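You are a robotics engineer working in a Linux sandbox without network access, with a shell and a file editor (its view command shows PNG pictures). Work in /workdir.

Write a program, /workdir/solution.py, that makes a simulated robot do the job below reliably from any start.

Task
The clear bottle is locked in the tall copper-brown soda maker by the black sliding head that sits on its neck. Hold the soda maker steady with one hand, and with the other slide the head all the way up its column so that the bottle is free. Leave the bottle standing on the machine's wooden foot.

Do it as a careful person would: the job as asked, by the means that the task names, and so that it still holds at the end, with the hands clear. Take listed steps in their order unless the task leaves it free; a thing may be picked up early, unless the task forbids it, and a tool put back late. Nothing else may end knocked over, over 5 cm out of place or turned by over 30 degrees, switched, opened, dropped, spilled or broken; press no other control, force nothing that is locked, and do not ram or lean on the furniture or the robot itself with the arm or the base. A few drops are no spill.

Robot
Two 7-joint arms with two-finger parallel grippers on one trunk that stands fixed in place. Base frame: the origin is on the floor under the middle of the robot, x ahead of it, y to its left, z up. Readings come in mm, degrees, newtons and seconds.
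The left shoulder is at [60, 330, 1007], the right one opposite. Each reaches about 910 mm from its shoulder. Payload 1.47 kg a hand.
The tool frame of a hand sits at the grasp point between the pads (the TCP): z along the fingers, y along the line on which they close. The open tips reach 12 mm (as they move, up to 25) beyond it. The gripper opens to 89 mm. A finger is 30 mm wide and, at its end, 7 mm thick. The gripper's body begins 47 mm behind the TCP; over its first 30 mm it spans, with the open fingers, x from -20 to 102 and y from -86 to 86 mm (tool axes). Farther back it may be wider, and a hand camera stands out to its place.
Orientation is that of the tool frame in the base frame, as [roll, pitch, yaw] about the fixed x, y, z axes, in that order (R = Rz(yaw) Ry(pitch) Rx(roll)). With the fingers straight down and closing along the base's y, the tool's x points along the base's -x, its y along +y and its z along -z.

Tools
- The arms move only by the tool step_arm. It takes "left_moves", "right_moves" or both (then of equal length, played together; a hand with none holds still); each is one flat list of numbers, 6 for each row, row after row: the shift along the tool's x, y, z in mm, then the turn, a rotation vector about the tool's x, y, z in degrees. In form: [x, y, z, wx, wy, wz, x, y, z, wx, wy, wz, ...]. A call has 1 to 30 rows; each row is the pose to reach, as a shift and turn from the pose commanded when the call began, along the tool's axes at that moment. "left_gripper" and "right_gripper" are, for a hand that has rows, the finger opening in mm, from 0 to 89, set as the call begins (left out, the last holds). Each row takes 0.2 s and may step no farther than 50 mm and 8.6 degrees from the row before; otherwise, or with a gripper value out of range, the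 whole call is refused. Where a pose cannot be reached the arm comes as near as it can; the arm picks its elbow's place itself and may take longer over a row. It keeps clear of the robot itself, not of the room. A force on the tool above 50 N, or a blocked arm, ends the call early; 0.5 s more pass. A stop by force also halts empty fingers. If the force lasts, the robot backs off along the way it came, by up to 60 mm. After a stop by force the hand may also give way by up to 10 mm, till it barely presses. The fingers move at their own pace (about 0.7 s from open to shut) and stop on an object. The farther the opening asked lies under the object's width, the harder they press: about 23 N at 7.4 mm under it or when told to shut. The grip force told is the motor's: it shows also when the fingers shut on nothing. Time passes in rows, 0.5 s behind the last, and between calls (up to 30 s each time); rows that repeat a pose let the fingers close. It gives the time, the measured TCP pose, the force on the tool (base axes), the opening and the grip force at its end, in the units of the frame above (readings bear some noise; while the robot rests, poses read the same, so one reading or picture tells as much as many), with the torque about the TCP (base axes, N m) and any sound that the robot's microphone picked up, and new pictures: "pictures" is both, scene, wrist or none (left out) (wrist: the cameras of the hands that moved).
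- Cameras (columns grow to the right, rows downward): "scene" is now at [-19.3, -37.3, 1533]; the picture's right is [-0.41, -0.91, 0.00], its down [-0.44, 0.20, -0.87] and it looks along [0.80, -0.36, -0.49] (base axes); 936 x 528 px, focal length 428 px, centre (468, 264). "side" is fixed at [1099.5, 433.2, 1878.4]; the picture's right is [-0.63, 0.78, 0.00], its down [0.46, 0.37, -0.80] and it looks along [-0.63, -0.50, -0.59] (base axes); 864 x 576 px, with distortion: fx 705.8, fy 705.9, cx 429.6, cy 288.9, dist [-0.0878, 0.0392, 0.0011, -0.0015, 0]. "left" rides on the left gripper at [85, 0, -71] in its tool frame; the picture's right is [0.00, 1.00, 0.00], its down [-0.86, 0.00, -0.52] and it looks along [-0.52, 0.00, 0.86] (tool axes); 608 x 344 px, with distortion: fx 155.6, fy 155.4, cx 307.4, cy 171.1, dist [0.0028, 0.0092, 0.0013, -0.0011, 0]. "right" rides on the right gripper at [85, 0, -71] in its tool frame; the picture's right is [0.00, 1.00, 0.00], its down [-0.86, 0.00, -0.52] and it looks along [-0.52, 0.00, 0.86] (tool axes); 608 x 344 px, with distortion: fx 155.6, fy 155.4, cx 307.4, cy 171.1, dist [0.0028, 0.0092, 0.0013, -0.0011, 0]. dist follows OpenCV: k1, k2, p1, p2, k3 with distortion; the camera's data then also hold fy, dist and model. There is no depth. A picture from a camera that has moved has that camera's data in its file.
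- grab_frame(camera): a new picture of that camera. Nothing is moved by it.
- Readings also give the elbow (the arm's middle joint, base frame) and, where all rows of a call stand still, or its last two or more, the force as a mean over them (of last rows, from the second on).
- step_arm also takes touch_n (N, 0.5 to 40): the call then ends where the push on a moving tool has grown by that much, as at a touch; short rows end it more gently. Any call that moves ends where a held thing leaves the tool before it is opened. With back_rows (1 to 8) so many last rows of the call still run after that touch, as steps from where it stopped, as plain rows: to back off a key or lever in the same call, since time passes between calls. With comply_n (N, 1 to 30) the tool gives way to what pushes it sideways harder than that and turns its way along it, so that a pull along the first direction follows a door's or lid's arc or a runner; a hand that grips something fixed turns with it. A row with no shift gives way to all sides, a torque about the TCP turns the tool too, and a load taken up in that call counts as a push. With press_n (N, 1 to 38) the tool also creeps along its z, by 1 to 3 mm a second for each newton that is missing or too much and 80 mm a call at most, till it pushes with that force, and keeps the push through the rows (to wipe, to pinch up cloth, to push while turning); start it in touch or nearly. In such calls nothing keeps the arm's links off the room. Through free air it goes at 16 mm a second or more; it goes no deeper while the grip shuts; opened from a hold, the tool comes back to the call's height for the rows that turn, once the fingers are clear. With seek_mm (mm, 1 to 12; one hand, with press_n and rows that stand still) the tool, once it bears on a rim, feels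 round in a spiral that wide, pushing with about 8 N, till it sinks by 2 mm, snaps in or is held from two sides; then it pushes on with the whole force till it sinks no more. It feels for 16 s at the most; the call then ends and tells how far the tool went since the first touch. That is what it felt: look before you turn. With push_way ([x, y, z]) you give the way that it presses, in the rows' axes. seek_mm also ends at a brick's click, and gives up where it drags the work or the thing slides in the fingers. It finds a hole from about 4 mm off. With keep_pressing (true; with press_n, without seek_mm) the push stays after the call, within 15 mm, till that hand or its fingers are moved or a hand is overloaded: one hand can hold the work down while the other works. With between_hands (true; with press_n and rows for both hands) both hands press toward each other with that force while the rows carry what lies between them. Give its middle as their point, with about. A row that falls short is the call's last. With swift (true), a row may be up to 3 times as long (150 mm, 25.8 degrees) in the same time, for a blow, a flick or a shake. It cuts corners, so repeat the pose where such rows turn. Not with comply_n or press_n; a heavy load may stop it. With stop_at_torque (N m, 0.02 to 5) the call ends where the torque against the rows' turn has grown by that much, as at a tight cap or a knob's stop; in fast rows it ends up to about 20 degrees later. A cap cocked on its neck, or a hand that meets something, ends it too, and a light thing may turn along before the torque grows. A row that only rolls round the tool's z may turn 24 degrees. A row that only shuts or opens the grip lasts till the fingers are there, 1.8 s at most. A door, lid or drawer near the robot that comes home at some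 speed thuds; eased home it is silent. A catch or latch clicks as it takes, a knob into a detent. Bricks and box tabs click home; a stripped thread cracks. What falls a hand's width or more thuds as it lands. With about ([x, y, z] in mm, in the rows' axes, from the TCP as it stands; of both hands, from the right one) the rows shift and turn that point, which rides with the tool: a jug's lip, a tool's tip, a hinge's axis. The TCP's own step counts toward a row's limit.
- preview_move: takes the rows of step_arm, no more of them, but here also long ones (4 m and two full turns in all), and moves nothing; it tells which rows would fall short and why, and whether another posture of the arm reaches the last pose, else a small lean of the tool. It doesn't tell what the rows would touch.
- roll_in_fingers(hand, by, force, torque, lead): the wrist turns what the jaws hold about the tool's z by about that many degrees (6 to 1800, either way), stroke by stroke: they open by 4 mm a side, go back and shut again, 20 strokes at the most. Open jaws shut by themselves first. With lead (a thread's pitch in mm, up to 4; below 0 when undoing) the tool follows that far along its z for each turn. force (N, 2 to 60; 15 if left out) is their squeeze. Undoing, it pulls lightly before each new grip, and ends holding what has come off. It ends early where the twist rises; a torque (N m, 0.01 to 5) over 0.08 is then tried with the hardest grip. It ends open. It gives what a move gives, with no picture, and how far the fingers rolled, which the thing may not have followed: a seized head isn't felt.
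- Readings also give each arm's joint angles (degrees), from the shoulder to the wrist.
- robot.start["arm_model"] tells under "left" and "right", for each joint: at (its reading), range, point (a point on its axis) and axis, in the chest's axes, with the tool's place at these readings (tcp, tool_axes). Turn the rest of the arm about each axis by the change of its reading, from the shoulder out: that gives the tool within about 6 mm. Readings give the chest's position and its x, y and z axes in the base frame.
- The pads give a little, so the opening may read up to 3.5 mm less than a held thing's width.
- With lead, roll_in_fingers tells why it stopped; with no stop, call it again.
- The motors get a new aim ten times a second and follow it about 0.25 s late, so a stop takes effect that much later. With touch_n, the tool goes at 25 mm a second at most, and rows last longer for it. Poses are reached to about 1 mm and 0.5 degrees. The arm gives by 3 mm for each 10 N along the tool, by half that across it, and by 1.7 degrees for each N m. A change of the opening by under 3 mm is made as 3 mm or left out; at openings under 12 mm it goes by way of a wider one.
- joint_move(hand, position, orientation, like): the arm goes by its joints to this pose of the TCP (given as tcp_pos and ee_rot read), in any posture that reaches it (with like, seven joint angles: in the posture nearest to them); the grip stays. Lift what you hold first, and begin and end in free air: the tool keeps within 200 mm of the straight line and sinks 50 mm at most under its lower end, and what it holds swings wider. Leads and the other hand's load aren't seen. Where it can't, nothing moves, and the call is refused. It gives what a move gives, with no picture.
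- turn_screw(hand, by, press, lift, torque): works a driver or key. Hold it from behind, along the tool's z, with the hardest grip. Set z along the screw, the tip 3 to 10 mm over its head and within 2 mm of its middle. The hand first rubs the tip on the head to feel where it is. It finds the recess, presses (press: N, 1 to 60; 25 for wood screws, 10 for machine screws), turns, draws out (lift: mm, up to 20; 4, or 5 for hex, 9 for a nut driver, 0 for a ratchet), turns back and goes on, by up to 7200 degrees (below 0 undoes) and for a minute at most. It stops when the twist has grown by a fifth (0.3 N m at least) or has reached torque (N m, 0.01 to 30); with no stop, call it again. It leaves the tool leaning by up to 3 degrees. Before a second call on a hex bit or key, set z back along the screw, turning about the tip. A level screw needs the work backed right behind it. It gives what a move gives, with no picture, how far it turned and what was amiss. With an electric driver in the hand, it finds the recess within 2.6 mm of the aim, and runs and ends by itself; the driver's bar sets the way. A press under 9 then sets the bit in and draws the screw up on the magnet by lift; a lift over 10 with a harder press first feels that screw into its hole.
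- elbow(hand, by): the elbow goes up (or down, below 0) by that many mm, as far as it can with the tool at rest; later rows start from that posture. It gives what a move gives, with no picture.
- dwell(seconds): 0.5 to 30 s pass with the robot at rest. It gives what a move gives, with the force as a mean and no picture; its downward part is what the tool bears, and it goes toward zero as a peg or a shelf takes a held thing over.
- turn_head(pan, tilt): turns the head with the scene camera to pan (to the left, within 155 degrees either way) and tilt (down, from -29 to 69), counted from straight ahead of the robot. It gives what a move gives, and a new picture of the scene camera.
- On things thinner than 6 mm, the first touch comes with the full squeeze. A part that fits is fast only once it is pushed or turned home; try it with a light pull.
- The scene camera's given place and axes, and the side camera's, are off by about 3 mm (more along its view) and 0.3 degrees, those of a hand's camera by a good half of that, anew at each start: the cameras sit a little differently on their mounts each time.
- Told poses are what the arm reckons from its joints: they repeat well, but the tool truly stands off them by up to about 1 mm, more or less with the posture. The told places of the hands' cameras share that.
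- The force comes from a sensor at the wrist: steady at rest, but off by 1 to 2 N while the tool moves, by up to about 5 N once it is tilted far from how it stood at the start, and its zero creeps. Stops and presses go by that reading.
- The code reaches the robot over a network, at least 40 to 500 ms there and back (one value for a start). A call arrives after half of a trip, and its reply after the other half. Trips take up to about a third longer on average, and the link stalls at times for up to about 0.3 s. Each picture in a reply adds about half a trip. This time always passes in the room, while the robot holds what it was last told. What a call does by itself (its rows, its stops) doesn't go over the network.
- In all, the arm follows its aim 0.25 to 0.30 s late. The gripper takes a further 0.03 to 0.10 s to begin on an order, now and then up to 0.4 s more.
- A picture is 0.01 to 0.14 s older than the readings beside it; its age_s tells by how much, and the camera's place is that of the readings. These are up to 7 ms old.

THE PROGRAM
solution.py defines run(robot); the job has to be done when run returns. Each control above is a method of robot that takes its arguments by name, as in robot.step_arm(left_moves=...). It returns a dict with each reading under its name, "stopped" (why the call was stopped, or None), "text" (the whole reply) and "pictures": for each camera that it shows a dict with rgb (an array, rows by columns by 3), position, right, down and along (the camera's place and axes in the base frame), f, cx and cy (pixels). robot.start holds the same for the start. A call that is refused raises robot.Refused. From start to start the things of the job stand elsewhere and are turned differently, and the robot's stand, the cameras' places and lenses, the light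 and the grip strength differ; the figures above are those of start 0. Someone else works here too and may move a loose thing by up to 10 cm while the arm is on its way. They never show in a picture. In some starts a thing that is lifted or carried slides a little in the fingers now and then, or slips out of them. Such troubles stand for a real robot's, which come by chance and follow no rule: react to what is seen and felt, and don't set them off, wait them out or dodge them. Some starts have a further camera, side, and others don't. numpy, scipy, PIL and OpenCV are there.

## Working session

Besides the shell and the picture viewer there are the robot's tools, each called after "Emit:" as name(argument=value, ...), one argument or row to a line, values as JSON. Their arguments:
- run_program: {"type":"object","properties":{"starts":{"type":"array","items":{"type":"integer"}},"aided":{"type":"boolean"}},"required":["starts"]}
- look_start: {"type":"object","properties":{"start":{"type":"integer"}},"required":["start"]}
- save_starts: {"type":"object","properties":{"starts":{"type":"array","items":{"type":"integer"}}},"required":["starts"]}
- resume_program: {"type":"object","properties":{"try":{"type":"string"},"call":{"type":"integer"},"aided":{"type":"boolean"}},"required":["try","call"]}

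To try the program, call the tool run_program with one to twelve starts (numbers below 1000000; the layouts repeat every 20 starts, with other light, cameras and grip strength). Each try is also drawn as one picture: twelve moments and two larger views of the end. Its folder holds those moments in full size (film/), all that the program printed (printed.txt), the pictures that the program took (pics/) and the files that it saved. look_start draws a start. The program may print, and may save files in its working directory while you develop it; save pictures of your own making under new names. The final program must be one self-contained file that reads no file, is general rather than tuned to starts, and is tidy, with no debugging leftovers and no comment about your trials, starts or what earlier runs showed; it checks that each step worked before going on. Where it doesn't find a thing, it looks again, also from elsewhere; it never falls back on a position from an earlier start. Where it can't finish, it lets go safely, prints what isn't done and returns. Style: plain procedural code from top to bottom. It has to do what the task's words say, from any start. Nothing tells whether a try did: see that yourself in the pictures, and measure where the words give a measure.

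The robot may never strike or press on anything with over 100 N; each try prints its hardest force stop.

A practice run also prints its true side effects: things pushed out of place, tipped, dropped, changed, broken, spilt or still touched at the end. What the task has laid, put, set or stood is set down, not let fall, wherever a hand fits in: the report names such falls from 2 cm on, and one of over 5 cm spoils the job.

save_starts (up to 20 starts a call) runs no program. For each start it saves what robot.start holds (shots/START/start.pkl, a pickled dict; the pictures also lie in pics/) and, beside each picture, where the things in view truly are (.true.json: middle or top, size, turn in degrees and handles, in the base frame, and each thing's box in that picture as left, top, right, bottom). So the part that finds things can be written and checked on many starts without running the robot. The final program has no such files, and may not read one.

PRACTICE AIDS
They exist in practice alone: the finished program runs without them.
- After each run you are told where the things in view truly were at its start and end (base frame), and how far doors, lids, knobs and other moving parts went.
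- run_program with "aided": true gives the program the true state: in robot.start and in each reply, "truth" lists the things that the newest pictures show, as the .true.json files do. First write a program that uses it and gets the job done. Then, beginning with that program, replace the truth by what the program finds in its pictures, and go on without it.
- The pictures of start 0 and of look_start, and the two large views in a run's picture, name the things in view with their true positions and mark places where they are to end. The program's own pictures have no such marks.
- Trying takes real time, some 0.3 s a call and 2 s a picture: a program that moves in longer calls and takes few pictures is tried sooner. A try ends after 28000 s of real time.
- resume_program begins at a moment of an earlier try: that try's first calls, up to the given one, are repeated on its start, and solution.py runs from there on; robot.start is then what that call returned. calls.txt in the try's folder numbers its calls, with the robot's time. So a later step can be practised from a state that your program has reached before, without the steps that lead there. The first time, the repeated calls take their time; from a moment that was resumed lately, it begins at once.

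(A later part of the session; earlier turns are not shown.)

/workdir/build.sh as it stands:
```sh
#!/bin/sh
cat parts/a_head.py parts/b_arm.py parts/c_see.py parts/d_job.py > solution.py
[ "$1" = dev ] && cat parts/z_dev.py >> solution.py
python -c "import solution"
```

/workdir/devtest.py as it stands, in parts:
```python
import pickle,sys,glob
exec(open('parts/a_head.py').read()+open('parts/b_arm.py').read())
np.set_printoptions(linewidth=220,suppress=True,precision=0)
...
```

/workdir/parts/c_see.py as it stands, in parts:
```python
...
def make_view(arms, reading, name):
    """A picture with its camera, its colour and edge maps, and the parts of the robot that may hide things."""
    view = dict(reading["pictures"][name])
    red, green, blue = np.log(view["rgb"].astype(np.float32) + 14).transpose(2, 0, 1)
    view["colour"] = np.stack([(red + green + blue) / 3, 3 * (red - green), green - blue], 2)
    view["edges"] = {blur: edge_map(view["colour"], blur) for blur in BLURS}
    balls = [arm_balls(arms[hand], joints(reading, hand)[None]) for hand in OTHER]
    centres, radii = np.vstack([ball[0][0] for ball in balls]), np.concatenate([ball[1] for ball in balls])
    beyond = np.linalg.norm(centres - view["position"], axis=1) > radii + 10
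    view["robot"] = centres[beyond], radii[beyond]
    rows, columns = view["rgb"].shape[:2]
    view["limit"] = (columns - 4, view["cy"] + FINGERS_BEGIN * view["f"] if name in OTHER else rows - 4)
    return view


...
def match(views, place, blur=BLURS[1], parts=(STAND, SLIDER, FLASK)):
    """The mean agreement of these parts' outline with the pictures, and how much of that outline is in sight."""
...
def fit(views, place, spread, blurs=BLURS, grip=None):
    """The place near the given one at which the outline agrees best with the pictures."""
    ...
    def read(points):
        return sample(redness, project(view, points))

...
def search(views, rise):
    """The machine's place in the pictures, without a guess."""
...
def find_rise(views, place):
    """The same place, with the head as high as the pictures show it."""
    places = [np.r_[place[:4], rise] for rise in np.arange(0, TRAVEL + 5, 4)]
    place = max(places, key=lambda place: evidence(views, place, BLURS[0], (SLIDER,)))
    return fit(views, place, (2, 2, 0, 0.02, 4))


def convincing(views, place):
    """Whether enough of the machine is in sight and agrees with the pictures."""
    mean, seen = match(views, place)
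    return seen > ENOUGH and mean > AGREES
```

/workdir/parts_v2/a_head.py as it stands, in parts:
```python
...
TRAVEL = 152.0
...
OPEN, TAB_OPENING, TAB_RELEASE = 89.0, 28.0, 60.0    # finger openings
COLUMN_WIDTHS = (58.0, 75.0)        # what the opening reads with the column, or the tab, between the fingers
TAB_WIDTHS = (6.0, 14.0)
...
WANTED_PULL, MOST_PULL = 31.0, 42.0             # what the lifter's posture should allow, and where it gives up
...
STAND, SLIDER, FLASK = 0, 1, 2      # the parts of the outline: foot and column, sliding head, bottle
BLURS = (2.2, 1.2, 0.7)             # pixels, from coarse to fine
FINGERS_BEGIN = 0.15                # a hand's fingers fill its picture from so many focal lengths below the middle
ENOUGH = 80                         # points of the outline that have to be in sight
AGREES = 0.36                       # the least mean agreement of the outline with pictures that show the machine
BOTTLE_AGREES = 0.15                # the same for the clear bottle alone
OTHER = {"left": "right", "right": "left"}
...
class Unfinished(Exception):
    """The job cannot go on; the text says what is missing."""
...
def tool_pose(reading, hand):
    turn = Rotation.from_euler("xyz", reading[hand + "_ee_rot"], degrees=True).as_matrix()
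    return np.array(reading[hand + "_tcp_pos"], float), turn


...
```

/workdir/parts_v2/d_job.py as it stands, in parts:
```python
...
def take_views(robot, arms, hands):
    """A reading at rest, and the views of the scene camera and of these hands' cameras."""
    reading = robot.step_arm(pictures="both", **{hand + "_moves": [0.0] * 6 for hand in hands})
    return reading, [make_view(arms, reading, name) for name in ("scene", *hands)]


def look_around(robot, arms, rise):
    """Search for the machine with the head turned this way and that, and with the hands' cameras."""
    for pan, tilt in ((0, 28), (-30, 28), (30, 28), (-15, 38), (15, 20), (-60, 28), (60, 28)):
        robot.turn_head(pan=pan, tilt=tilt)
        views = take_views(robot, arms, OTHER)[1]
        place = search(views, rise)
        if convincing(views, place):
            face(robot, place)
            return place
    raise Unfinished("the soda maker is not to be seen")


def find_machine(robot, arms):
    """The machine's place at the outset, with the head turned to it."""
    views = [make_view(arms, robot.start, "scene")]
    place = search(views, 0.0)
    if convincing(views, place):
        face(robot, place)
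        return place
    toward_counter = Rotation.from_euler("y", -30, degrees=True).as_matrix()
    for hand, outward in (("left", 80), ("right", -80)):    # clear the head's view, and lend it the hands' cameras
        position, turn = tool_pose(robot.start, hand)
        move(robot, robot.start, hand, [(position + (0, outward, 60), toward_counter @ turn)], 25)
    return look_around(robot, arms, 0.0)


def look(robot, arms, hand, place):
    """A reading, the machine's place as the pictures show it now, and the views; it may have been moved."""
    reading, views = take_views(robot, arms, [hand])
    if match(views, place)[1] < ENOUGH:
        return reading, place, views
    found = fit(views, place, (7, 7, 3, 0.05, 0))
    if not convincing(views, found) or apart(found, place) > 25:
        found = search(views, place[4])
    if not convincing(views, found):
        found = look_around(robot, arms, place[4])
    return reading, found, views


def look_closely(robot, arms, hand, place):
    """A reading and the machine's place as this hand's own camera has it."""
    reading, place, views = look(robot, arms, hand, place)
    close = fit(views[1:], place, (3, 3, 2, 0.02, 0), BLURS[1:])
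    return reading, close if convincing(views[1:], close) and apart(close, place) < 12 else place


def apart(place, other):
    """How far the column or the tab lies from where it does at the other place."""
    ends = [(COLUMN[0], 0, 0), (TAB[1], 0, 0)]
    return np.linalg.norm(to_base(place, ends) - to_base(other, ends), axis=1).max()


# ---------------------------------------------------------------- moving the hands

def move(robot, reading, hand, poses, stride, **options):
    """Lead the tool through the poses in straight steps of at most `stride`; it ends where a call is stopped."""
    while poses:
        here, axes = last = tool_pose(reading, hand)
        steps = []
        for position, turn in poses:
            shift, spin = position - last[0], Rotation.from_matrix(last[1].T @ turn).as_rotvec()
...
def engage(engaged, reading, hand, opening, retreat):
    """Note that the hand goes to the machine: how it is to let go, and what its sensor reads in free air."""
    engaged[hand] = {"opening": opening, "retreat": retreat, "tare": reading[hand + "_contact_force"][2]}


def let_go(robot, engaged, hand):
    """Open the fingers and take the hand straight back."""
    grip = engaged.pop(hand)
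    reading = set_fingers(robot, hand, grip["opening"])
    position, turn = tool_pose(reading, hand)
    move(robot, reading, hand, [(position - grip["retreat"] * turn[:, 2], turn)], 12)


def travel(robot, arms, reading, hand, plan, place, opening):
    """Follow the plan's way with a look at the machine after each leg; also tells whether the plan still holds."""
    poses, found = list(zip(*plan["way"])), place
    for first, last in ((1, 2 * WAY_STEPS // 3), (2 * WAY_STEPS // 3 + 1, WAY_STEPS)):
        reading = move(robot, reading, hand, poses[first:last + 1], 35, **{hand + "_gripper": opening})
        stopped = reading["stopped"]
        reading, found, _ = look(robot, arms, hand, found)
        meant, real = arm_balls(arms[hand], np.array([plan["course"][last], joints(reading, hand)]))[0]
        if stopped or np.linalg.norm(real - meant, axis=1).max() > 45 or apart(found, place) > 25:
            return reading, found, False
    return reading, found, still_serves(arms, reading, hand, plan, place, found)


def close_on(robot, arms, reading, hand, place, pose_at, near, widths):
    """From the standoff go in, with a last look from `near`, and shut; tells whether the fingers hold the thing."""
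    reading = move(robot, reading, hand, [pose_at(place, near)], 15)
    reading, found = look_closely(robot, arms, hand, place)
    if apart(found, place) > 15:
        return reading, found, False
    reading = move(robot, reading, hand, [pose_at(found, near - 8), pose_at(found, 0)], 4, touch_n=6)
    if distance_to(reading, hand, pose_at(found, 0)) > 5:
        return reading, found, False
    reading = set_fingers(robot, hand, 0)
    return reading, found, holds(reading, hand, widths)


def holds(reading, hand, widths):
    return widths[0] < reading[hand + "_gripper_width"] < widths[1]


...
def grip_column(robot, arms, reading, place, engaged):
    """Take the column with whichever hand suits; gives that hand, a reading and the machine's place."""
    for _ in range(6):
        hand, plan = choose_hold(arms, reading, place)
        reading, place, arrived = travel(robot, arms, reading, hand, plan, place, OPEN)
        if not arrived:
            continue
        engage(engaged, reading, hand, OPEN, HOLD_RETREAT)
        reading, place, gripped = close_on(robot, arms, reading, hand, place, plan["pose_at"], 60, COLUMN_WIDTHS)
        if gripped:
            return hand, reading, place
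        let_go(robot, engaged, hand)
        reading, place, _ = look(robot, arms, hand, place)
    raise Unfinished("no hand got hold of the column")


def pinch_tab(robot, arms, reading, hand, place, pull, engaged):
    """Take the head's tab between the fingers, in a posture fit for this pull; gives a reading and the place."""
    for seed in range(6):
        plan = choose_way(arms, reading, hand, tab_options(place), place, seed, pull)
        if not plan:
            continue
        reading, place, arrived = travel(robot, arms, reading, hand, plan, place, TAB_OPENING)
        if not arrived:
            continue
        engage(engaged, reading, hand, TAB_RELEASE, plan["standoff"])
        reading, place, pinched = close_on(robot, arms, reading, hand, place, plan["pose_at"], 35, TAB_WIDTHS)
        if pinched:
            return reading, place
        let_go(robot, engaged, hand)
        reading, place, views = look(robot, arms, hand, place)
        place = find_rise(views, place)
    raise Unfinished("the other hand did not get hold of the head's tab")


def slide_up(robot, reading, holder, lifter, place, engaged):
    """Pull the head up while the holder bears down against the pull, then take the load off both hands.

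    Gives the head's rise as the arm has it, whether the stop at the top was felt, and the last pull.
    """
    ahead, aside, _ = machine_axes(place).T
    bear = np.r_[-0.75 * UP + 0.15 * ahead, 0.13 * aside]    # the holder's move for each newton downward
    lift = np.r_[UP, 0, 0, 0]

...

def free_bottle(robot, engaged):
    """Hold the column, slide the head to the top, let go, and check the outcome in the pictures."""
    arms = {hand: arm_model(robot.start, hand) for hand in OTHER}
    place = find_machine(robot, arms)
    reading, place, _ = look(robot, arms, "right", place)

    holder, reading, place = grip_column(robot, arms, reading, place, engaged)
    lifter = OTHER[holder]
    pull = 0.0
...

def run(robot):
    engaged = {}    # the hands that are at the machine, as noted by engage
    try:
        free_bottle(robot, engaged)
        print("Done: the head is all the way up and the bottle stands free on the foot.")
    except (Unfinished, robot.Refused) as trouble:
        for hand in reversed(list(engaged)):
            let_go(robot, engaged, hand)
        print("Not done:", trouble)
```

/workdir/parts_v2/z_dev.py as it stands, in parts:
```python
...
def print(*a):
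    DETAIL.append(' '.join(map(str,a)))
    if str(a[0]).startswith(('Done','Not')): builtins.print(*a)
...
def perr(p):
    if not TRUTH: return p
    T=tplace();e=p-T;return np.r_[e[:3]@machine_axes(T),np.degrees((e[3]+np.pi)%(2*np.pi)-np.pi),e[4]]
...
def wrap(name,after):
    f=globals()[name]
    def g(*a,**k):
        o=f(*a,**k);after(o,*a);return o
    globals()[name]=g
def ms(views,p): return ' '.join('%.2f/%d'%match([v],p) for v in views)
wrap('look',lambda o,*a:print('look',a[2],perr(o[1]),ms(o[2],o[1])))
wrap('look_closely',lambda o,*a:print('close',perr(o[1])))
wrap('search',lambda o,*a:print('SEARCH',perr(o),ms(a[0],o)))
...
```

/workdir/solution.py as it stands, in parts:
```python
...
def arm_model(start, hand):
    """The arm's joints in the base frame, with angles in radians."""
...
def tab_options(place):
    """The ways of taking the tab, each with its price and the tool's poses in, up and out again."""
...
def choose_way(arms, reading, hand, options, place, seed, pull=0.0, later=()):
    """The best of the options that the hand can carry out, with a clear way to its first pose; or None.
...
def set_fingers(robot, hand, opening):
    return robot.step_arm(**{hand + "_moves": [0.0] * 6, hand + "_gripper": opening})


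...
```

View /workdir/pics/ov.png

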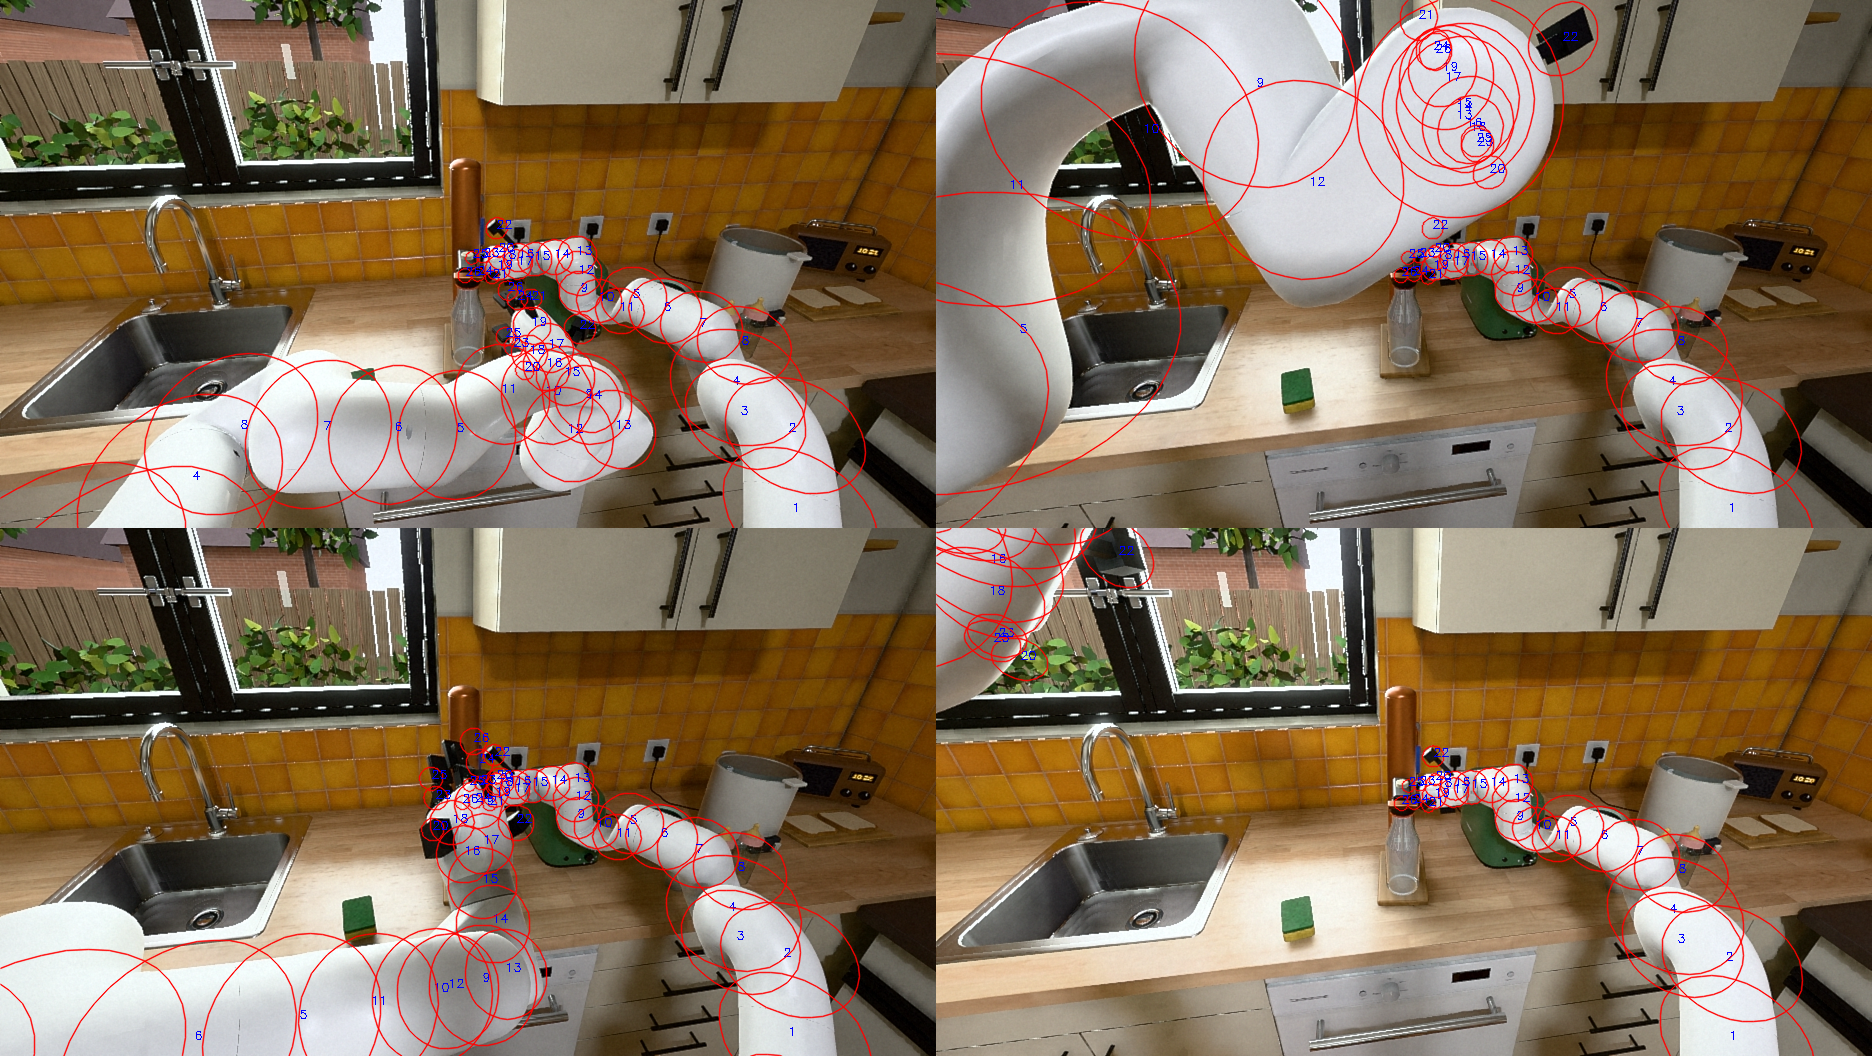

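```bash
cd /workdir && python - <<'E'
def sub(p,pairs):
    s=open(p).read()
    for a,b in pairs:
        assert s.count(a)==1,(p,a,s.count(a))
        s=s.replace(a,b)
    open(p,'w').write(s)

sub('parts/a_head.py',[
("ENOUGH = 80                         # points of the outline that have to be in sight\n",
 "ENOUGH, PLENTY = 80, 150            # points of the outline in sight: to refine a place, and to find one anew\n"),
("FINGERS_BEGIN = 0.15 ","ARM_MARGIN = 14.0                   # so far round its balls an arm may hide things from the scene camera\nFINGERS_BEGIN = 0.15 "),
])
sub('parts/c_see.py',[
('''    view["robot"] = centres[beyond], radii[beyond]
''','''    view["robot"] = centres[beyond], radii[beyond] + (0 if name in OTHER else ARM_MARGIN)
'''),
('''def convincing(views, place):''','''def convincing(views, place, wanted=ENOUGH):'''),
('''seen > ENOUGH and mean''','''seen > wanted and mean'''),
])
s=open('parts/d_job.py').read()
look_old=s[s.index('def look(robot'):s.index('def apart(')]
look_new='''def look(robot, arms, hand, place):
    """A reading, the machine's place as the pictures show it now, and the views; it may have been moved."""
    reading, views = take_views(robot, arms, [hand])
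    seen = match(views, place)[1]
    if seen > ENOUGH:
        found = fit(views, place, (7, 7, 3, 0.05, 0))
        if convincing(views, found) and apart(found, place) < 25:
            return reading, found, views
    if seen > PLENTY:
        found = search(views, place[4])
        place = found if convincing(views, found, PLENTY) else look_around(robot, arms, place[4])
    return reading, place, views


def look_closely(robot, arms, hand, place):
    """The same, with the last word left to this hand's own camera."""
    reading, place, views = look(robot, arms, hand, place)
    close = fit(views[1:], place, (3, 3, 2, 0.02, 0), BLURS[1:])
    return reading, close if convincing(views[1:], close) and apart(close, place) < 12 else place, views


def look_at_held(robot, arms, hand, place):
    """The same while the other hand has the column, which then stands midway between that hand's fingers."""
    reading, views = take_views(robot, arms, [hand])
    grip = tool_pose(reading, OTHER[hand])
    for chosen in (views[1:], views):
        if match(chosen, place)[1] > ENOUGH:
            found = fit(chosen, place, (6, 6, 2, 0.05, 0), grip=grip)
            if convincing(chosen, found):
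                return reading, found, views
    return reading, place, views


'''
job_old=s[s.index('def pinch_tab('):s.index('def slide_up(')]
job_new='''def pinch_tab(robot, arms, reading, hand, place, pull, seed, engaged):
    """Try to take the head's tab in a posture fit for this pull; gives a reading, the place, and whether it is held."""
    plan = choose_way(arms, reading, hand, tab_options(place), place, seed, pull)
    if not plan:
        return reading, place, False
    reading, place, arrived = travel(robot, arms, reading, hand, plan, place, TAB_OPENING, look_at_held)
    if not arrived:
        return reading, place, False
    engage(engaged, reading, hand, TAB_RELEASE, plan["standoff"])
    return close_on(robot, arms, reading, hand, place, plan["pose_at"], 35, TAB_WIDTHS, look_at_held)


'''
free_old=s[s.index('def free_bottle('):s.index('def run(')]
free_new='''def raise_head(robot, arms, reading, holder, place, engaged):
    """Slide the head up, with a new pinch where one fails; gives the place and whether the head is at the top."""
    lifter, pull = OTHER[holder], 0.0
    for seed in range(5):
        wanted = max(WANTED_PULL, pull + 8)
        reading, place, pinched = pinch_tab(robot, arms, reading, lifter, place, wanted, seed, engaged)
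        rise, at_stop = place[4], False
        if pinched:
            rise, at_stop, pull = slide_up(robot, reading, holder, lifter, place, engaged)
        if lifter in engaged:
            let_go(robot, engaged, lifter)
        reading, place, views = look_at_held(robot, arms, lifter, np.r_[place[:4], rise])
        place = find_rise(views, place)
        at_top = place[4] > TRAVEL - (6 if at_stop else 2)
        if at_top or not holds(reading, holder, COLUMN_WIDTHS):
            break
    return place, at_top


def free_bottle(robot, engaged):
    """Hold the column, slide the head to the top, let go, and check the outcome in the pictures."""
    arms = {hand: arm_model(robot.start, hand) for hand in OTHER}
    place = find_machine(robot, arms)
    for _ in range(3):
        reading, place, _ = look(robot, arms, "right", place)
        holder, reading, place = grip_column(robot, arms, reading, place, engaged)
        place, at_top = raise_head(robot, arms, reading, holder, place, engaged)
        let_go(robot, engaged, holder)
        reading, views = take_views(robot, arms, OTHER)
        place = find_rise(views, fit(views, place, (5, 5, 0, 0.04, 0)))
        if at_top and place[4] > TRAVEL - 6:
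            break
    else:
        raise Unfinished(f"the head is not all the way up; it stands {TRAVEL - place[4]:.0f} mm under the top")
    if match(views, place, parts=(FLASK,))[0] < BOTTLE_AGREES:
        raise Unfinished("the head is up, but the bottle is not seen standing on the foot")


'''
sub('parts/d_job.py',[
(look_old,look_new),(job_old,job_new),(free_old,free_new),
('''        place = search(views, rise)
        if convincing(views, place):''','''        place = search(views, rise)
        if convincing(views, place, PLENTY):'''),
('''    place = search(views, 0.0)
    if convincing(views, place):''','''    place = search(views, 0.0)
    if convincing(views, place, PLENTY):'''),
('def travel(robot, arms, reading, hand, plan, place, opening):','def travel(robot, arms, reading, hand, plan, place, opening, see):'),
('reading, found, _ = look(robot, arms, hand, found)','reading, found, _ = see(robot, arms, hand, found)'),
('def close_on(robot, arms, reading, hand, place, pose_at, near, widths):','def close_on(robot, arms, reading, hand, place, pose_at, near, widths, see):'),
('reading, found = look_closely(robot, arms, hand, place)','reading, found, _ = see(robot, arms, hand, place)'),
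('travel(robot, arms, reading, hand, plan, place, OPEN)','travel(robot, arms, reading, hand, plan, place, OPEN, look)'),
('''close_on(robot, arms, reading, hand, place, plan["pose_at"], 60, COLUMN_WIDTHS)''','''close_on(robot, arms, reading, hand, place, plan["pose_at"], 60, COLUMN_WIDTHS,
                                           look_closely)'''),
])
sub('parts/z_dev.py',[("wrap('look_closely'","wrap('look_at_held',lambda o,*a:print('look held',a[2],perr(o[1]),ms(o[2],o[1])))\nwrap('look_closely'")])
E
./build.sh && awk 'length>120' solution.py; cat devtest.py; ls shots | wc -l
```

```text
import pickle,sys,glob
exec(open('parts/a_head.py').read()+open('parts/b_arm.py').read())
np.set_printoptions(linewidth=220,suppress=True,precision=0)
for run in sys.argv[2:]:
    start,LOG=pickle.load(open(run+'/log.pkl','rb'));arms={h:arm_model(start,h) for h in OTHER};prev=start
    for i,(n,k,r) in enumerate(LOG):
        for h in OTHER:
            rows=np.reshape(k.get(h+'_moves',[]),(-1,6))
            if len(rows)>1 and np.abs(rows[-1]).max()>30:
                p,R=tool_pose(prev,h);P=np.vstack([p,p+rows[:,:3]@R.T]);T=np.concatenate([R[None],R@Rotation.from_rotvec(rows[:,3:],degrees=True).as_matrix()])
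                c,m=follow(arms[h],joints(prev,h)[None],P[None],T[None],2)
                a,b=arm_balls(arms[h],np.array([c[0,-1],joints(r,h)]))[0];d=np.linalg.norm(a-b,axis=1).max()
                if d>float(sys.argv[1]): print(run,i,h,len(rows),'dev %.0f'%d,'from',np.degrees(joints(prev,h)),'model',np.degrees(c[0,-1]),'real',np.degrees(joints(r,h)),'room %.0f'%room_gap(arm_balls(arms[h],joints(r,h)[None]))[0],'dt %.1f'%(r['clock']-prev['clock']))
        prev=r
60
```

```bash
cd /workdir && cat seetest.py; cat disttest.py
```

```text
import time,sys
from dev import load,truepose
exec(open('parts/a_head.py').read()+open('parts/b_arm.py').read()+open('parts/c_see.py').read())
np.set_printoptions(linewidth=200,suppress=True,precision=1)
for s in map(int,sys.argv[1:]) if sys.argv[1:] else range(60):
    d,th=load(s);p=truepose(th);T=np.array([p[0],p[1],910,p[2],0])
    arms={h:arm_model(d,h) for h in OTHER}
    t=time.time();v=make_view(arms,d,'scene')
    col=to_base(T,(COLUMN[0],0,0));cs=find_columns(v)
    P=search([v],0);q=match([v],P)[0];e=P-T;e[3]=np.degrees((e[3]+np.pi)%(2*np.pi)-np.pi)
    print(s,round(np.degrees(p[2])),[round(np.linalg.norm(c-col)) for c in cs],e[:4],'q %.2f seen %d'%(q,match([v],P)[1]),'%.1fs'%(time.time()-t),flush=True)
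import pickle,sys,glob,time
exec(open('parts/a_head.py').read()+open('parts/b_arm.py').read()+open('parts/c_see.py').read()+open('parts/d_job.py').read())
np.set_printoptions(linewidth=220,suppress=True,precision=1)
rng=np.random.default_rng(1)
for run in sys.argv[1:]:
    start,LOG=pickle.load(open(run+'/log.pkl','rb'));arms={h:arm_model(start,h) for h in OTHER}
    i0,h=[(i,h) for i,(n,k,r) in enumerate(LOG) for h in OTHER if k.get(h+'_gripper')==0][0]
    for i in [i for i in range(2,i0) if h in LOG[i][2]['pictures']]:
        r=LOG[i][2];m=[t for t in r['truth'] if t['name']=='soda maker'][0]
        true=np.array([m['centre'][0],m['centre'][1],910,np.radians(m['yaw']-90),0]);views=[make_view(arms,r,n) for n in('scene',h)]
        out=[]
        for d in (20,30,45,60,100):
            p=true+np.r_[d*level(rng.uniform(0,6.3)),rng.normal()*0.1,0]
            f=fit(views,p,(7,7,3,0.05,0))
            out.append('%d:%.0f/%.2f%s'%(d,apart(f,true),match(views,f)[0],'!!' if convincing(views,f) and apart(f,true)>12 else ''))
        s=search(views,0.)
        print(run[5:],i,'true %.2f'%match(views,fit(views,true,(3,3,2,.02,0)))[0],*out,'search %.0f'%apart(s,true),flush=True)
```

```bash
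cd /workdir && time python seetest.py | awk '{print}' | sed 's/\[[0-9, ]*\] //' | paste - - 
```

```text
0 152 [ 2.7  0.2 -1.2 -0.8] q 0.56 seen 303 3.8s	1 171 [-1.   1.3 -1.1 -0.1] q 0.52 seen 301 3.7s
2 157 [-0.1  2.7 -2.4  0.4] q 0.56 seen 299 3.8s	3 165 [ 3.8 -0.5  0.7 -0.7] q 0.59 seen 302 3.8s
4 102 [-4.1  4.2  1.2  0.1] q 0.58 seen 317 3.8s	5 251 [-5.2  5.2 -0.3 -1.5] q 0.60 seen 316 3.6s
6 151 [ 1.6  4.7 -1.7  0.4] q 0.55 seen 299 3.8s	7 197 [ 2.1  0.2 -1.7  0.5] q 0.54 seen 307 3.9s
8 183 [-1.8  4.6 -0.7 -0.1] q 0.51 seen 308 3.9s	9 181 [ 4.   2.3 -0.2 -0.7] q 0.52 seen 308 4.2s
10 141 [ 3.9  3.5 -1.9 -0.3] q 0.58 seen 308 4.3s	11 196 [ 4.1  0.6 -1.6  1. ] q 0.55 seen 299 4.0s
12 224 [ 4.1 -9.3 -0.1  0. ] q 0.57 seen 313 3.9s	13 142 [6.7 5.2 1.5 0.4] q 0.55 seen 306 4.1s
14 157 [ 5.1 -0.7 -2.9  0.7] q 0.55 seen 300 4.1s	15 129 [ 0.   1.3 -2.2 -0.5] q 0.59 seen 300 4.2s
16 133 [-6.9  3.3 -0.7  0.9] q 0.58 seen 316 4.0s	17 187 [ 1.6 -0.7  0.6 -0.5] q 0.52 seen 304 4.1s
18 141 [-8.   1.7  1.9 -0.8] q 0.60 seen 301 4.0s	19 166 [ 4.2  2.8 -2.1  0.5] q 0.54 seen 309 3.9s
20 152 [ 1.4  2.2  0.5 -0.4] q 0.51 seen 308 4.1s	21 171 [-7.7  4.5 -0.5 -0.5] q 0.52 seen 301 4.1s
22 157 [-5.   0.5 -2.6 -0.2] q 0.58 seen 300 4.1s	23 165 [-5.8 -3.2 -1.8 -0.5] q 0.59 seen 303 4.1s
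24 102 [0.1 2.2 1.3 0.3] q 0.55 seen 314 4.3s	25 251 [-0.3 -3.4  1.4 -0.9] q 0.59 seen 316 4.5s
26 151 [-3.4  4.7  0.5  0.6] q 0.57 seen 301 4.4s	27 197 [ 1.8  2.9 -1.5 -0. ] q 0.55 seen 300 4.6s
28 183 [ 1.1  1.5  0.9 -0.5] q 0.52 seen 309 4.4s	29 181 [ 1.   1.1  0.7 -1.2] q 0.51 seen 301 4.4s
30 141 [-9.9  1.2 -2.3  0.3] q 0.54 seen 305 4.3s	31 196 [-0.8 -6.5  0.4  0.1] q 0.53 seen 299 4.1s
32 224 [1.9 0.3 2.2 0.2] q 0.53 seen 313 4.3s	33 142 [ 2.5  6.4 -0.8  0.4] q 0.55 seen 305 4.7s
34 157 [ 1.3 -3.2 -0.7 -0.1] q 0.58 seen 300 5.2s	35 129 [-4.  -0.9  1.4 -0.3] q 0.58 seen 299 4.4s
36 133 [-8.5  5.5  0.2  0.4] q 0.57 seen 316 4.6s	37 187 [ 4.6  0.1  0.  -0.9] q 0.51 seen 299 4.5s
38 141 [-0.9 -1.3 -0.2 -1.2] q 0.60 seen 301 4.4s	39 166 [ 6.2  0.5 -0.6  0. ] q 0.51 seen 308 4.4s
40 152 [-13.2   5.8  -3.2  -0.3] q 0.51 seen 311 4.5s	41 171 [-3.7 -3.1  0.5 -0. ] q 0.55 seen 299 4.2s
42 157 [2.8 4.1 0.1 0.5] q 0.57 seen 300 4.2s	43 165 [-2.3  3.4 -1.1 -0.3] q 0.59 seen 304 4.2s
44 102 [-3.8 -0.6  2.3 -0.2] q 0.56 seen 317 4.2s	45 251 [ 1.4 -2.8 -1.3 -1.5] q 0.59 seen 316 4.1s
46 151 [-9.5  0.3 -1.2  0.5] q 0.55 seen 301 4.2s	47 197 [-6.5  3.5 -2.4  0.2] q 0.55 seen 307 4.2s
48 183 [-3.6 -0.  -0.9  0.1] q 0.54 seen 311 4.0s	49 181 [-8.3  0.9  1.3 -0.9] q 0.54 seen 307 4.1s
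50 141 [5.5 1.6 0.  0.6] q 0.54 seen 306 4.0s	51 196 [-2.2  0.3 -1.9 -0.1] q 0.55 seen 301 4.2s
52 224 [ 3.1 -1.5  3.8  0.2] q 0.59 seen 313 4.3s	53 142 [ 6.8  0.5 -0.5  0.8] q 0.56 seen 305 4.2s
54 157 [-1.3 -2.1 -3.8  1.6] q 0.55 seen 301 4.1s	55 129 [-3.6  0.3 -1.2  0.2] q 0.56 seen 302 4.0s
56 133 [ 0.9 -3.8 -0.7 -0.5] q 0.58 seen 316 4.0s	57 187 [ 0.5 -1.   0.5 -0.2] q 0.49 seen 298 4.1s
58 141 [ 0.4 -0.6 -2.4 -0.7] q 0.59 seen 306 4.0s	59 166 [-4.7  1.6 -0.4 -0.4] q 0.52 seen 310 4.0s
real	4m10.327s
user	3m58.105s
sys	0m18.522s
```

```bash
cd /workdir && ./build.sh dev
```

```text
(no output)
```

Emit:
run_program(
  starts=[101,77,81],
  aided=true,
)

```text
start 101: the program ran to its end; ended at 109 s after 45 calls; force stops 0; side effects: none; picture: runs/022_start101/film.png
truly, at the start (base frame, mm): soda maker middle [739.0, -113.0, 1144.0], turned -99.0 degrees; soda maker head middle [705.0, -108.0, 1158.0], slid to 152.0 (shut 0.0, open 155.0); soda bottle middle [694.0, -106.0, 1028.0], turned -9.0 degrees; gas button middle [714.0, -109.0, 1189.0], slid to -0.0 (shut 0.0, open 6.0)
truly, at the end (base frame, mm): soda maker middle [730.0, -119.0, 1144.0], turned -95.0 degrees; soda maker head middle [697.0, -116.0, 1310.0], slid to 0.1 (shut 0.0, open 155.0); soda bottle middle [686.0, -115.0, 1028.0], turned -5.0 degrees; gas button middle [705.0, -117.0, 1341.0], slid to -0.0 (shut 0.0, open 6.0); toaster lever middle [831.0, -410.0, 1036.0], slid to -0.0 (shut 0.0, open 76.0); toaster cancel button middle [725.0, -380.0, 948.0], slid to -0.0 (shut 0.0, open 2.0); toaster middle [862.0, -410.0, 1005.0], turned -90.0 degrees; toaster browning dial middle [722.0, -440.0, 948.0], turned to 100.0 degrees (shut 0.0, open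 250.0); dishwasher stop cock middle [1074.0, -210.0, 1090.0], turned to 0.0 degrees (shut 0.0, open 90.0); toaster plug middle [1138.0, -350.0, 1060.0], turned -90.0 degrees; toaster cord middle [1083.0, -362.0, 940.0]; baby bottle middle [630.0, -630.0, 992.0], turned -90.0 degrees; dishwasher start button middle [532.0, -340.0, 771.0], slid to -0.0 (shut 0.0, open 2.0); sponge middle [620.0, 130.0, 926.0]
truly, parts that move: soda maker head slides from 0 (shut) to 155 (open) mm: 152 at the start, -0 to 152 on the way, 0.1 at the end; gas button slides from 0 (shut) to 6 (open) mm: -0 at the start, -0 to -0 on the way, -0 at the end; toaster browning dial turns from 0 (shut) to 250 (open) degrees: 100 at the start, 100 to 100 on the way, 100 at the end; toaster lever slides from 0 (shut) to 76 (open) mm: -0 at the start, -0 to -0 on the way, -0 at the end; toaster cancel button slides from 0 (shut) to 2 (open) mm: -0 at the start, -0 to -0 on the way, -0 at the end; dishwasher stop cock turns from 0 (shut) to 90 (open) degrees: 0 at the start, 0 to 0 on the way, 0 at the end; dishwasher start button slides from 0 (shut) to 2 (open) mm: -0 at the start, -0 to -0 on the way, -0 at the end; dishwasher program dial turns from 0 (shut) to 240 (open) degrees: 0 at the start, 0 to 0 on the way, 0 at the end
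Done: the head is all the way up and the bottle stands free on the foot.

start 77: the program ran to its end; ended at 125 s after 44 calls; force stops 0; side effects: none; picture: runs/022_start77/film.png
truly, at the start (base frame, mm): soda maker middle [711.0, -240.0, 1144.0], turned -83.0 degrees; soda maker head middle [678.0, -244.0, 1158.0], slid to 152.0 (shut 0.0, open 155.0); soda bottle middle [667.0, -246.0, 1028.0], turned 7.0 degrees; gas button middle [687.0, -243.0, 1189.0], slid to -0.0 (shut 0.0, open 6.0); sponge middle [670.0, 130.0, 926.0]
truly, at the end (base frame, mm): soda maker middle [708.0, -242.0, 1144.0], turned -86.0 degrees; soda maker head middle [675.0, -244.0, 1310.0], slid to 0.1 (shut 0.0, open 155.0); soda bottle middle [664.0, -245.0, 1028.0], turned 4.0 degrees; toaster lever middle [881.0, -410.0, 1036.0], slid to -0.0 (shut 0.0, open 76.0); gas button middle [683.0, -244.0, 1341.0], slid to -0.0 (shut 0.0, open 6.0); toaster cancel button middle [775.0, -380.0, 948.0], slid to -0.0 (shut 0.0, open 2.0); toaster browning dial middle [772.0, -440.0, 948.0], turned to 100.0 degrees (shut 0.0, open 250.0); toaster middle [912.0, -410.0, 1005.0], turned -90.0 degrees; baby bottle middle [680.0, -630.0, 992.0], turned -90.0 degrees; bottle warmer middle [844.0, -690.0, 957.0], turned -90.0 degrees; empty baby bottle middle [680.0, -720.0, 992.0], turned -90.0 degrees; dishwasher stop cock middle [1124.0, -210.0, 1090.0], turned to 0.0 degrees (shut 0.0, open 90.0); toaster cord middle [1133.0, -362.0, 940.0]; toaster plug middle [1188.0, -350.0, 1060.0], turned -90.0 degrees
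truly, parts that move: soda maker head slides from 0 (shut) to 155 (open) mm: 152 at the start, -0 to 152 on the way, 0.1 at the end; gas button slides from 0 (shut) to 6 (open) mm: -0 at the start, -0 to -0 on the way, -0 at the end; toaster browning dial turns from 0 (shut) to 250 (open) degrees: 100 at the start, 100 to 100 on the way, 100 at the end; toaster lever slides from 0 (shut) to 76 (open) mm: -0 at the start, -0 to -0 on the way, -0 at the end; dishwasher stop cock turns from 0 (shut) to 90 (open) degrees: 0 at the start, 0 to 0 on the way, 0 at the end; bottle warmer switch turns from -10 (shut) to 10 (open) degrees: -10 at the start, -10 to -10 on the way, -10 at the end; dishwasher program dial turns from 0 (shut) to 240 (open) degrees: 0 at the start, 0 to 0 on the way, 0 at the end; toaster cancel button slides from 0 (shut) to 2 (open) mm: -0 at the start, -0 to -0 on the way, -0 at the end
Done: the head is all the way up and the bottle stands free on the foot.

start 81: the program ran to its end; ended at 114 s after 48 calls; force stops 0; side effects: none; picture: runs/022_start81/film.png
truly, at the start (base frame, mm): soda maker middle [739.0, -113.0, 1144.0], turned -99.0 degrees; soda maker head middle [705.0, -108.0, 1158.0], slid to 152.0 (shut 0.0, open 155.0); soda bottle middle [694.0, -106.0, 1028.0], turned -9.0 degrees; gas button middle [714.0, -109.0, 1189.0], slid to -0.0 (shut 0.0, open 6.0)
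truly, at the end (base frame, mm): soda maker middle [732.0, -123.0, 1144.0], turned -95.0 degrees; soda maker head middle [698.0, -119.0, 1310.0], slid to 0.1 (shut 0.0, open 155.0); soda bottle middle [688.0, -118.0, 1028.0], turned -6.0 degrees; gas button middle [707.0, -120.0, 1341.0], slid to -0.0 (shut 0.0, open 6.0); toaster lever middle [831.0, -410.0, 1036.0], slid to -0.0 (shut 0.0, open 76.0); toaster cancel button middle [725.0, -380.0, 948.0], slid to -0.0 (shut 0.0, open 2.0); toaster middle [862.0, -410.0, 1005.0], turned -90.0 degrees; toaster browning dial middle [722.0, -440.0, 948.0], turned to 100.0 degrees (shut 0.0, open 250.0); dishwasher stop cock middle [1074.0, -210.0, 1090.0], turned to 0.0 degrees (shut 0.0, open 90.0); toaster plug middle [1138.0, -350.0, 1060.0], turned -90.0 degrees; toaster cord middle [1083.0, -362.0, 940.0]; baby bottle middle [630.0, -630.0, 992.0], turned -90.0 degrees; dishwasher start button middle [532.0, -340.0, 771.0], slid to -0.0 (shut 0.0, open 2.0)
truly, parts that move: soda maker head slides from 0 (shut) to 155 (open) mm: 152 at the start, -0 to 152 on the way, 0.1 at the end; gas button slides from 0 (shut) to 6 (open) mm: -0 at the start, -0 to -0 on the way, -0 at the end; toaster lever slides from 0 (shut) to 76 (open) mm: -0 at the start, -0 to -0 on the way, -0 at the end; toaster cancel button slides from 0 (shut) to 2 (open) mm: -0 at the start, -0 to -0 on the way, -0 at the end; toaster browning dial turns from 0 (shut) to 250 (open) degrees: 100 at the start, 100 to 100 on the way, 100 at the end; dishwasher stop cock turns from 0 (shut) to 90 (open) degrees: 0 at the start, 0 to 0 on the way, 0 at the end; dishwasher start button slides from 0 (shut) to 2 (open) mm: -0 at the start, -0 to -0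 on the way, -0 at the end; dishwasher program dial turns from 0 (shut) to 240 (open) degrees: 0 at the start, 0 to 0 on the way, 0 at the end
Done: the head is all the way up and the bottle stands free on the foot.
```

```bash
cd /workdir; python summ2.py runs/022_*; grep -h '^look\|^close' runs/022_start101/detail.txt runs/022_start77/detail.txt
```

```text
022_start101 calls 45 Fmax 22 tilt 1 shift 12 turn 4 searches 1 [] []
   min agree 0.41 right cost 2.9 slant 82 None 140.0 True dev 8  | close [ 2.1 -0.4 -0.4 -1.2 0. ] | left cost 3.7 slant 24 -1 110.0 True dev 8 str 30 | slide rise 152.0 stop True pull 21.8 |
   rise 151.6 [-9.7 -4.5 -2.9 -0.8 -0.3] 0.52/190 0.48/263 bottle [0.00/0, 0.39/30] | rise 153.9 [ 0.4 0.3 -2.9 -1.6 2. ] 0.35/192 0.50/289 0.53/58 bottle [0.00/0, 0.30/29, 0.14/14] |
022_start77 calls 44 Fmax 18 tilt 1 shift 6 turn 3 searches 1 [] []
   min agree 0.37 right cost 8.4 slant 70 None 95.0 True dev 8  | close [-0.8 2.8 2.3 0.5 0. ] | left cost 6.0 slant -36 -1 110.0 True dev 5 str 35 | slide rise 152.0 stop True pull 18.8 |
   rise 152.0 [ 7.6 0.8 -0.4 1.1 0.1] 0.40/103 0.39/255 bottle [0.38/21, 0.26/29] | rise 151.7 [-0.7 1. -0.4 -2.4 -0.2] 0.26/87 0.42/247 0.65/56 bottle [0.31/20, 0.36/29, 0.17/11] |
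022_start81 calls 48 Fmax 23 tilt 1 shift 12 turn 4 searches 1 [] []
   min agree 0.44 right cost 2.8 slant 82 None 140.0 True dev 3  | close [ 1.6 1.4 -1.2 -1.2 0. ] | left cost 2.4 slant 12 -1 110.0 True dev 22 str 31 | slide rise 152.0 stop True pull 23.1 |
   rise 154.3 [-6.9 -1.6 -1.3 -1.5 2.4] 0.47/145 0.43/251 bottle [0.00/0, 0.35/29] | rise 152.2 [ 0.6 1.2 -1.3 -0.1 0.3] 0.46/137 0.47/259 0.58/58 bottle [0.00/0, 0.35/29, 0.10/14] |
look right [ 2.8 -4.7 -0.  -1.1  0. ] 0.52/307 0.00/0
look right [ 0.6 -4.2 -1.7 -0.7  0. ] 0.52/306 0.50/346
look right [ 1.2 -4.2 -1.2 -0.6  0. ] 0.52/307 0.50/200
look right [ 2.8 -4.  -0.5 -0.7  0. ] 0.52/301 0.42/144
close [ 2.1 -0.4 -0.4 -1.2  0. ]
look held left [-1.1 -5.8 -1.5  0.3  0. ] 0.52/296 0.00/0
look held left [-0.3  1.5 -3.  -0.3  0. ] 0.29/197 0.53/294
look held left [ 0.3  2.2 -3.  -0.9  0. ] 0.27/148 0.55/240
look held left [-0.6  1.9 -2.9  0.   0.1] 0.25/185 0.53/255
look right [ 9.2  3.7 -1.6 -0.4  0. ] 0.55/299 0.00/0
look right [12.9  1.9 -0.  -1.5  0. ] 0.54/301 0.20/96
look right [ 0.9  4.6  1.7 -1.3  0. ] 0.41/303 0.48/172
look right [ 1.   4.4  1.7 -1.4  0. ] 0.41/303 0.49/118
close [-0.8  2.8  2.3  0.5  0. ]
look held left [ 2.1  5.8 -5.8 -0.7  0. ] 0.51/294 0.00/0
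look held left [-0.2  0.4  0.  -1.6  0. ] 0.25/161 0.44/255
look held left [ 0.1  0.8 -0.5 -1.2  0. ] 0.30/116 0.45/152
look held left [-0.6  1.  -0.4  1.3  0.1] 0.28/95 0.41/258
```

```bash
cd /workdir && ./build.sh dev && cat >> solution.py <<'E'
_slide=slide_up; N=[0]
def slide_up(robot, reading, holder, lifter, place, engaged):
    global TRAVEL
    N[0]+=1
    if N[0]>1: return _slide(robot, reading, holder, lifter, place, engaged)
    keep=TRAVEL; TRAVEL=60
    try: o=_slide(robot, reading, holder, lifter, place, engaged)
    finally: TRAVEL=keep
    set_fingers(robot, holder, OPEN)
    return o
E
python -c "import solution"
```

```text
(no output)
```

Emit:
run_program(
  starts=[82,85,96],
  aided=true,
)

```text
start 82: the program ran to its end; ended at 200 s after 81 calls; force stops 0; side effects: none; picture: runs/023_start82/film.png
truly, at the start (base frame, mm): soda maker middle [617.0, -37.0, 1144.0], turned -113.0 degrees; soda maker head middle [586.0, -24.0, 1158.0], slid to 152.0 (shut 0.0, open 155.0); soda bottle middle [575.0, -20.0, 1028.0], turned -22.0 degrees; gas button middle [594.0, -27.0, 1189.0], slid to -0.0 (shut 0.0, open 6.0)
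truly, at the end (base frame, mm): soda maker middle [611.0, -36.0, 1144.0], turned -119.0 degrees; soda maker head middle [582.0, -20.0, 1310.0], slid to 0.1 (shut 0.0, open 155.0); soda bottle middle [572.0, -15.0, 1028.0], turned -29.0 degrees; gas button middle [589.0, -24.0, 1341.0], slid to -0.0 (shut 0.0, open 6.0); toaster browning dial middle [722.0, -440.0, 948.0], turned to 100.0 degrees (shut 0.0, open 250.0); sponge middle [620.0, 130.0, 926.0]; toaster middle [862.0, -410.0, 1005.0], turned -90.0 degrees; dishwasher program dial middle [523.0, -60.0, 777.0], turned to 0.0 degrees (shut 0.0, open 240.0)
truly, parts that move: soda maker head slides from 0 (shut) to 155 (open) mm: 152 at the start, -0 to 152 on the way, 0.1 at the end; gas button slides from 0 (shut) to 6 (open) mm: -0 at the start, -0 to -0 on the way, -0 at the end; toaster lever slides from 0 (shut) to 76 (open) mm: -0 at the start, -0 to -0 on the way, -0 at the end; toaster browning dial turns from 0 (shut) to 250 (open) degrees: 100 at the start, 100 to 100 on the way, 100 at the end; dishwasher program dial turns from 0 (shut) to 240 (open) degrees: 0 at the start, 0 to 0 on the way, 0 at the end; dishwasher stop cock turns from 0 (shut) to 90 (open) degrees: 0 at the start, 0 to 0 on the way, 0 at the end; dishwasher power button slides from 0 (shut) to 2 (open) mm: -0 at the start, -0 to -0 on the way, -0 at the end
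Done: the head is all the way up and the bottle stands free on the foot.

start 85: the program ran to its end; ended at 209 s after 83 calls; force stops 0; side effects: none; picture: runs/023_start85/film.png
truly, at the start (base frame, mm): soda maker middle [630.0, -68.0, 1144.0], turned -19.0 degrees; soda maker head middle [619.0, -100.0, 1158.0], slid to 152.0 (shut 0.0, open 155.0); soda bottle middle [615.0, -111.0, 1028.0], turned 70.0 degrees; gas button middle [622.0, -92.0, 1189.0], slid to -0.0 (shut 0.0, open 6.0); sponge middle [620.0, 130.0, 926.0]
truly, at the end (base frame, mm): soda maker middle [635.0, -73.0, 1144.0], turned -12.0 degrees; soda maker head middle [628.0, -106.0, 1310.0], slid to 0.1 (shut 0.0, open 155.0); soda bottle middle [626.0, -117.0, 1028.0], turned 78.0 degrees; gas button middle [630.0, -97.0, 1341.0], slid to -0.0 (shut 0.0, open 6.0); sponge middle [620.0, 130.0, 926.0]; dishwasher program dial middle [523.0, -60.0, 777.0], turned to 0.0 degrees (shut 0.0, open 240.0); toaster lever middle [831.0, -410.0, 1036.0], slid to -0.0 (shut 0.0, open 76.0); toaster browning dial middle [722.0, -440.0, 948.0], turned to 100.0 degrees (shut 0.0, open 250.0); toaster middle [862.0, -410.0, 1005.0], turned -90.0 degrees
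truly, parts that move: soda maker head slides from 0 (shut) to 155 (open) mm: 152 at the start, 0 to 152 on the way, 0.1 at the end; gas button slides from 0 (shut) to 6 (open) mm: -0 at the start, -0 to -0 on the way, -0 at the end; dishwasher program dial turns from 0 (shut) to 240 (open) degrees: 0 at the start, 0 to 0 on the way, 0 at the end; toaster browning dial turns from 0 (shut) to 250 (open) degrees: 100 at the start, 100 to 100 on the way, 100 at the end; toaster lever slides from 0 (shut) to 76 (open) mm: -0 at the start, -0 to -0 on the way, -0 at the end; dishwasher start button slides from 0 (shut) to 2 (open) mm: -0 at the start, -0 to -0 on the way, -0 at the end
Done: the head is all the way up and the bottle stands free on the foot.

start 96: the program ran to its end; ended at 181 s after 74 calls; force stops 0; side effects: none; picture: runs/023_start96/film.png
truly, at the start (base frame, mm): soda maker middle [707.0, -119.0, 1144.0], turned -137.0 degrees; soda maker head middle [683.0, -94.0, 1158.0], slid to 152.0 (shut 0.0, open 155.0); soda bottle middle [676.0, -86.0, 1028.0], turned -47.0 degrees; gas button middle [689.0, -100.0, 1189.0], slid to -0.0 (shut 0.0, open 6.0); sponge middle [620.0, 180.0, 926.0]
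truly, at the end (base frame, mm): soda maker middle [707.0, -115.0, 1144.0], turned -143.0 degrees; soda maker head middle [686.0, -88.0, 1310.0], slid to 0.1 (shut 0.0, open 155.0); soda bottle middle [679.0, -79.0, 1028.0], turned -52.0 degrees; gas button middle [691.0, -95.0, 1341.0], slid to -0.0 (shut 0.0, open 6.0); toaster cancel button middle [725.0, -330.0, 948.0], slid to -0.0 (shut 0.0, open 2.0); toaster lever middle [831.0, -360.0, 1036.0], slid to -0.0 (shut 0.0, open 76.0); toaster browning dial middle [722.0, -390.0, 948.0], turned to 100.0 degrees (shut 0.0, open 250.0); toaster middle [862.0, -360.0, 1005.0], turned -90.0 degrees; baby bottle middle [630.0, -580.0, 992.0], turned -90.0 degrees; dishwasher start button middle [532.0, -290.0, 771.0], slid to -0.0 (shut 0.0, open 2.0); sponge middle [620.0, 180.0, 926.0]; dishwasher stop cock middle [1074.0, -160.0, 1090.0], turned to 0.0 degrees (shut 0.0, open 90.0); empty baby bottle middle [630.0, -670.0, 992.0], turned -90.0 degrees; bottle warmer middle [794.0, -640.0, 957.0], turned -90.0 degrees
truly, parts that move: soda maker head slides from 0 (shut) to 155 (open) mm: 152 at the start, -0 to 152 on the way, 0.1 at the end; gas button slides from 0 (shut) to 6 (open) mm: -0 at the start, -0 to -0 on the way, -0 at the end; toaster lever slides from 0 (shut) to 76 (open) mm: -0 at the start, -0 to -0 on the way, -0 at the end; toaster browning dial turns from 0 (shut) to 250 (open) degrees: 100 at the start, 100 to 100 on the way, 100 at the end; dishwasher start button slides from 0 (shut) to 2 (open) mm: -0 at the start, -0 to -0 on the way, -0 at the end; dishwasher stop cock turns from 0 (shut) to 90 (open) degrees: 0 at the start, 0 to 0 on the way, 0 at the end; bottle warmer switch turns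 from -10 (shut) to 10 (open) degrees: -10 at the start, -10 to -10 on the way, -10 at the end; toaster cancel button slides from 0 (shut) to 2 (open) mm: -0 at the start, -0 to -0 on the way, -0 at the end
Done: the head is all the way up and the bottle stands free on the foot.
```

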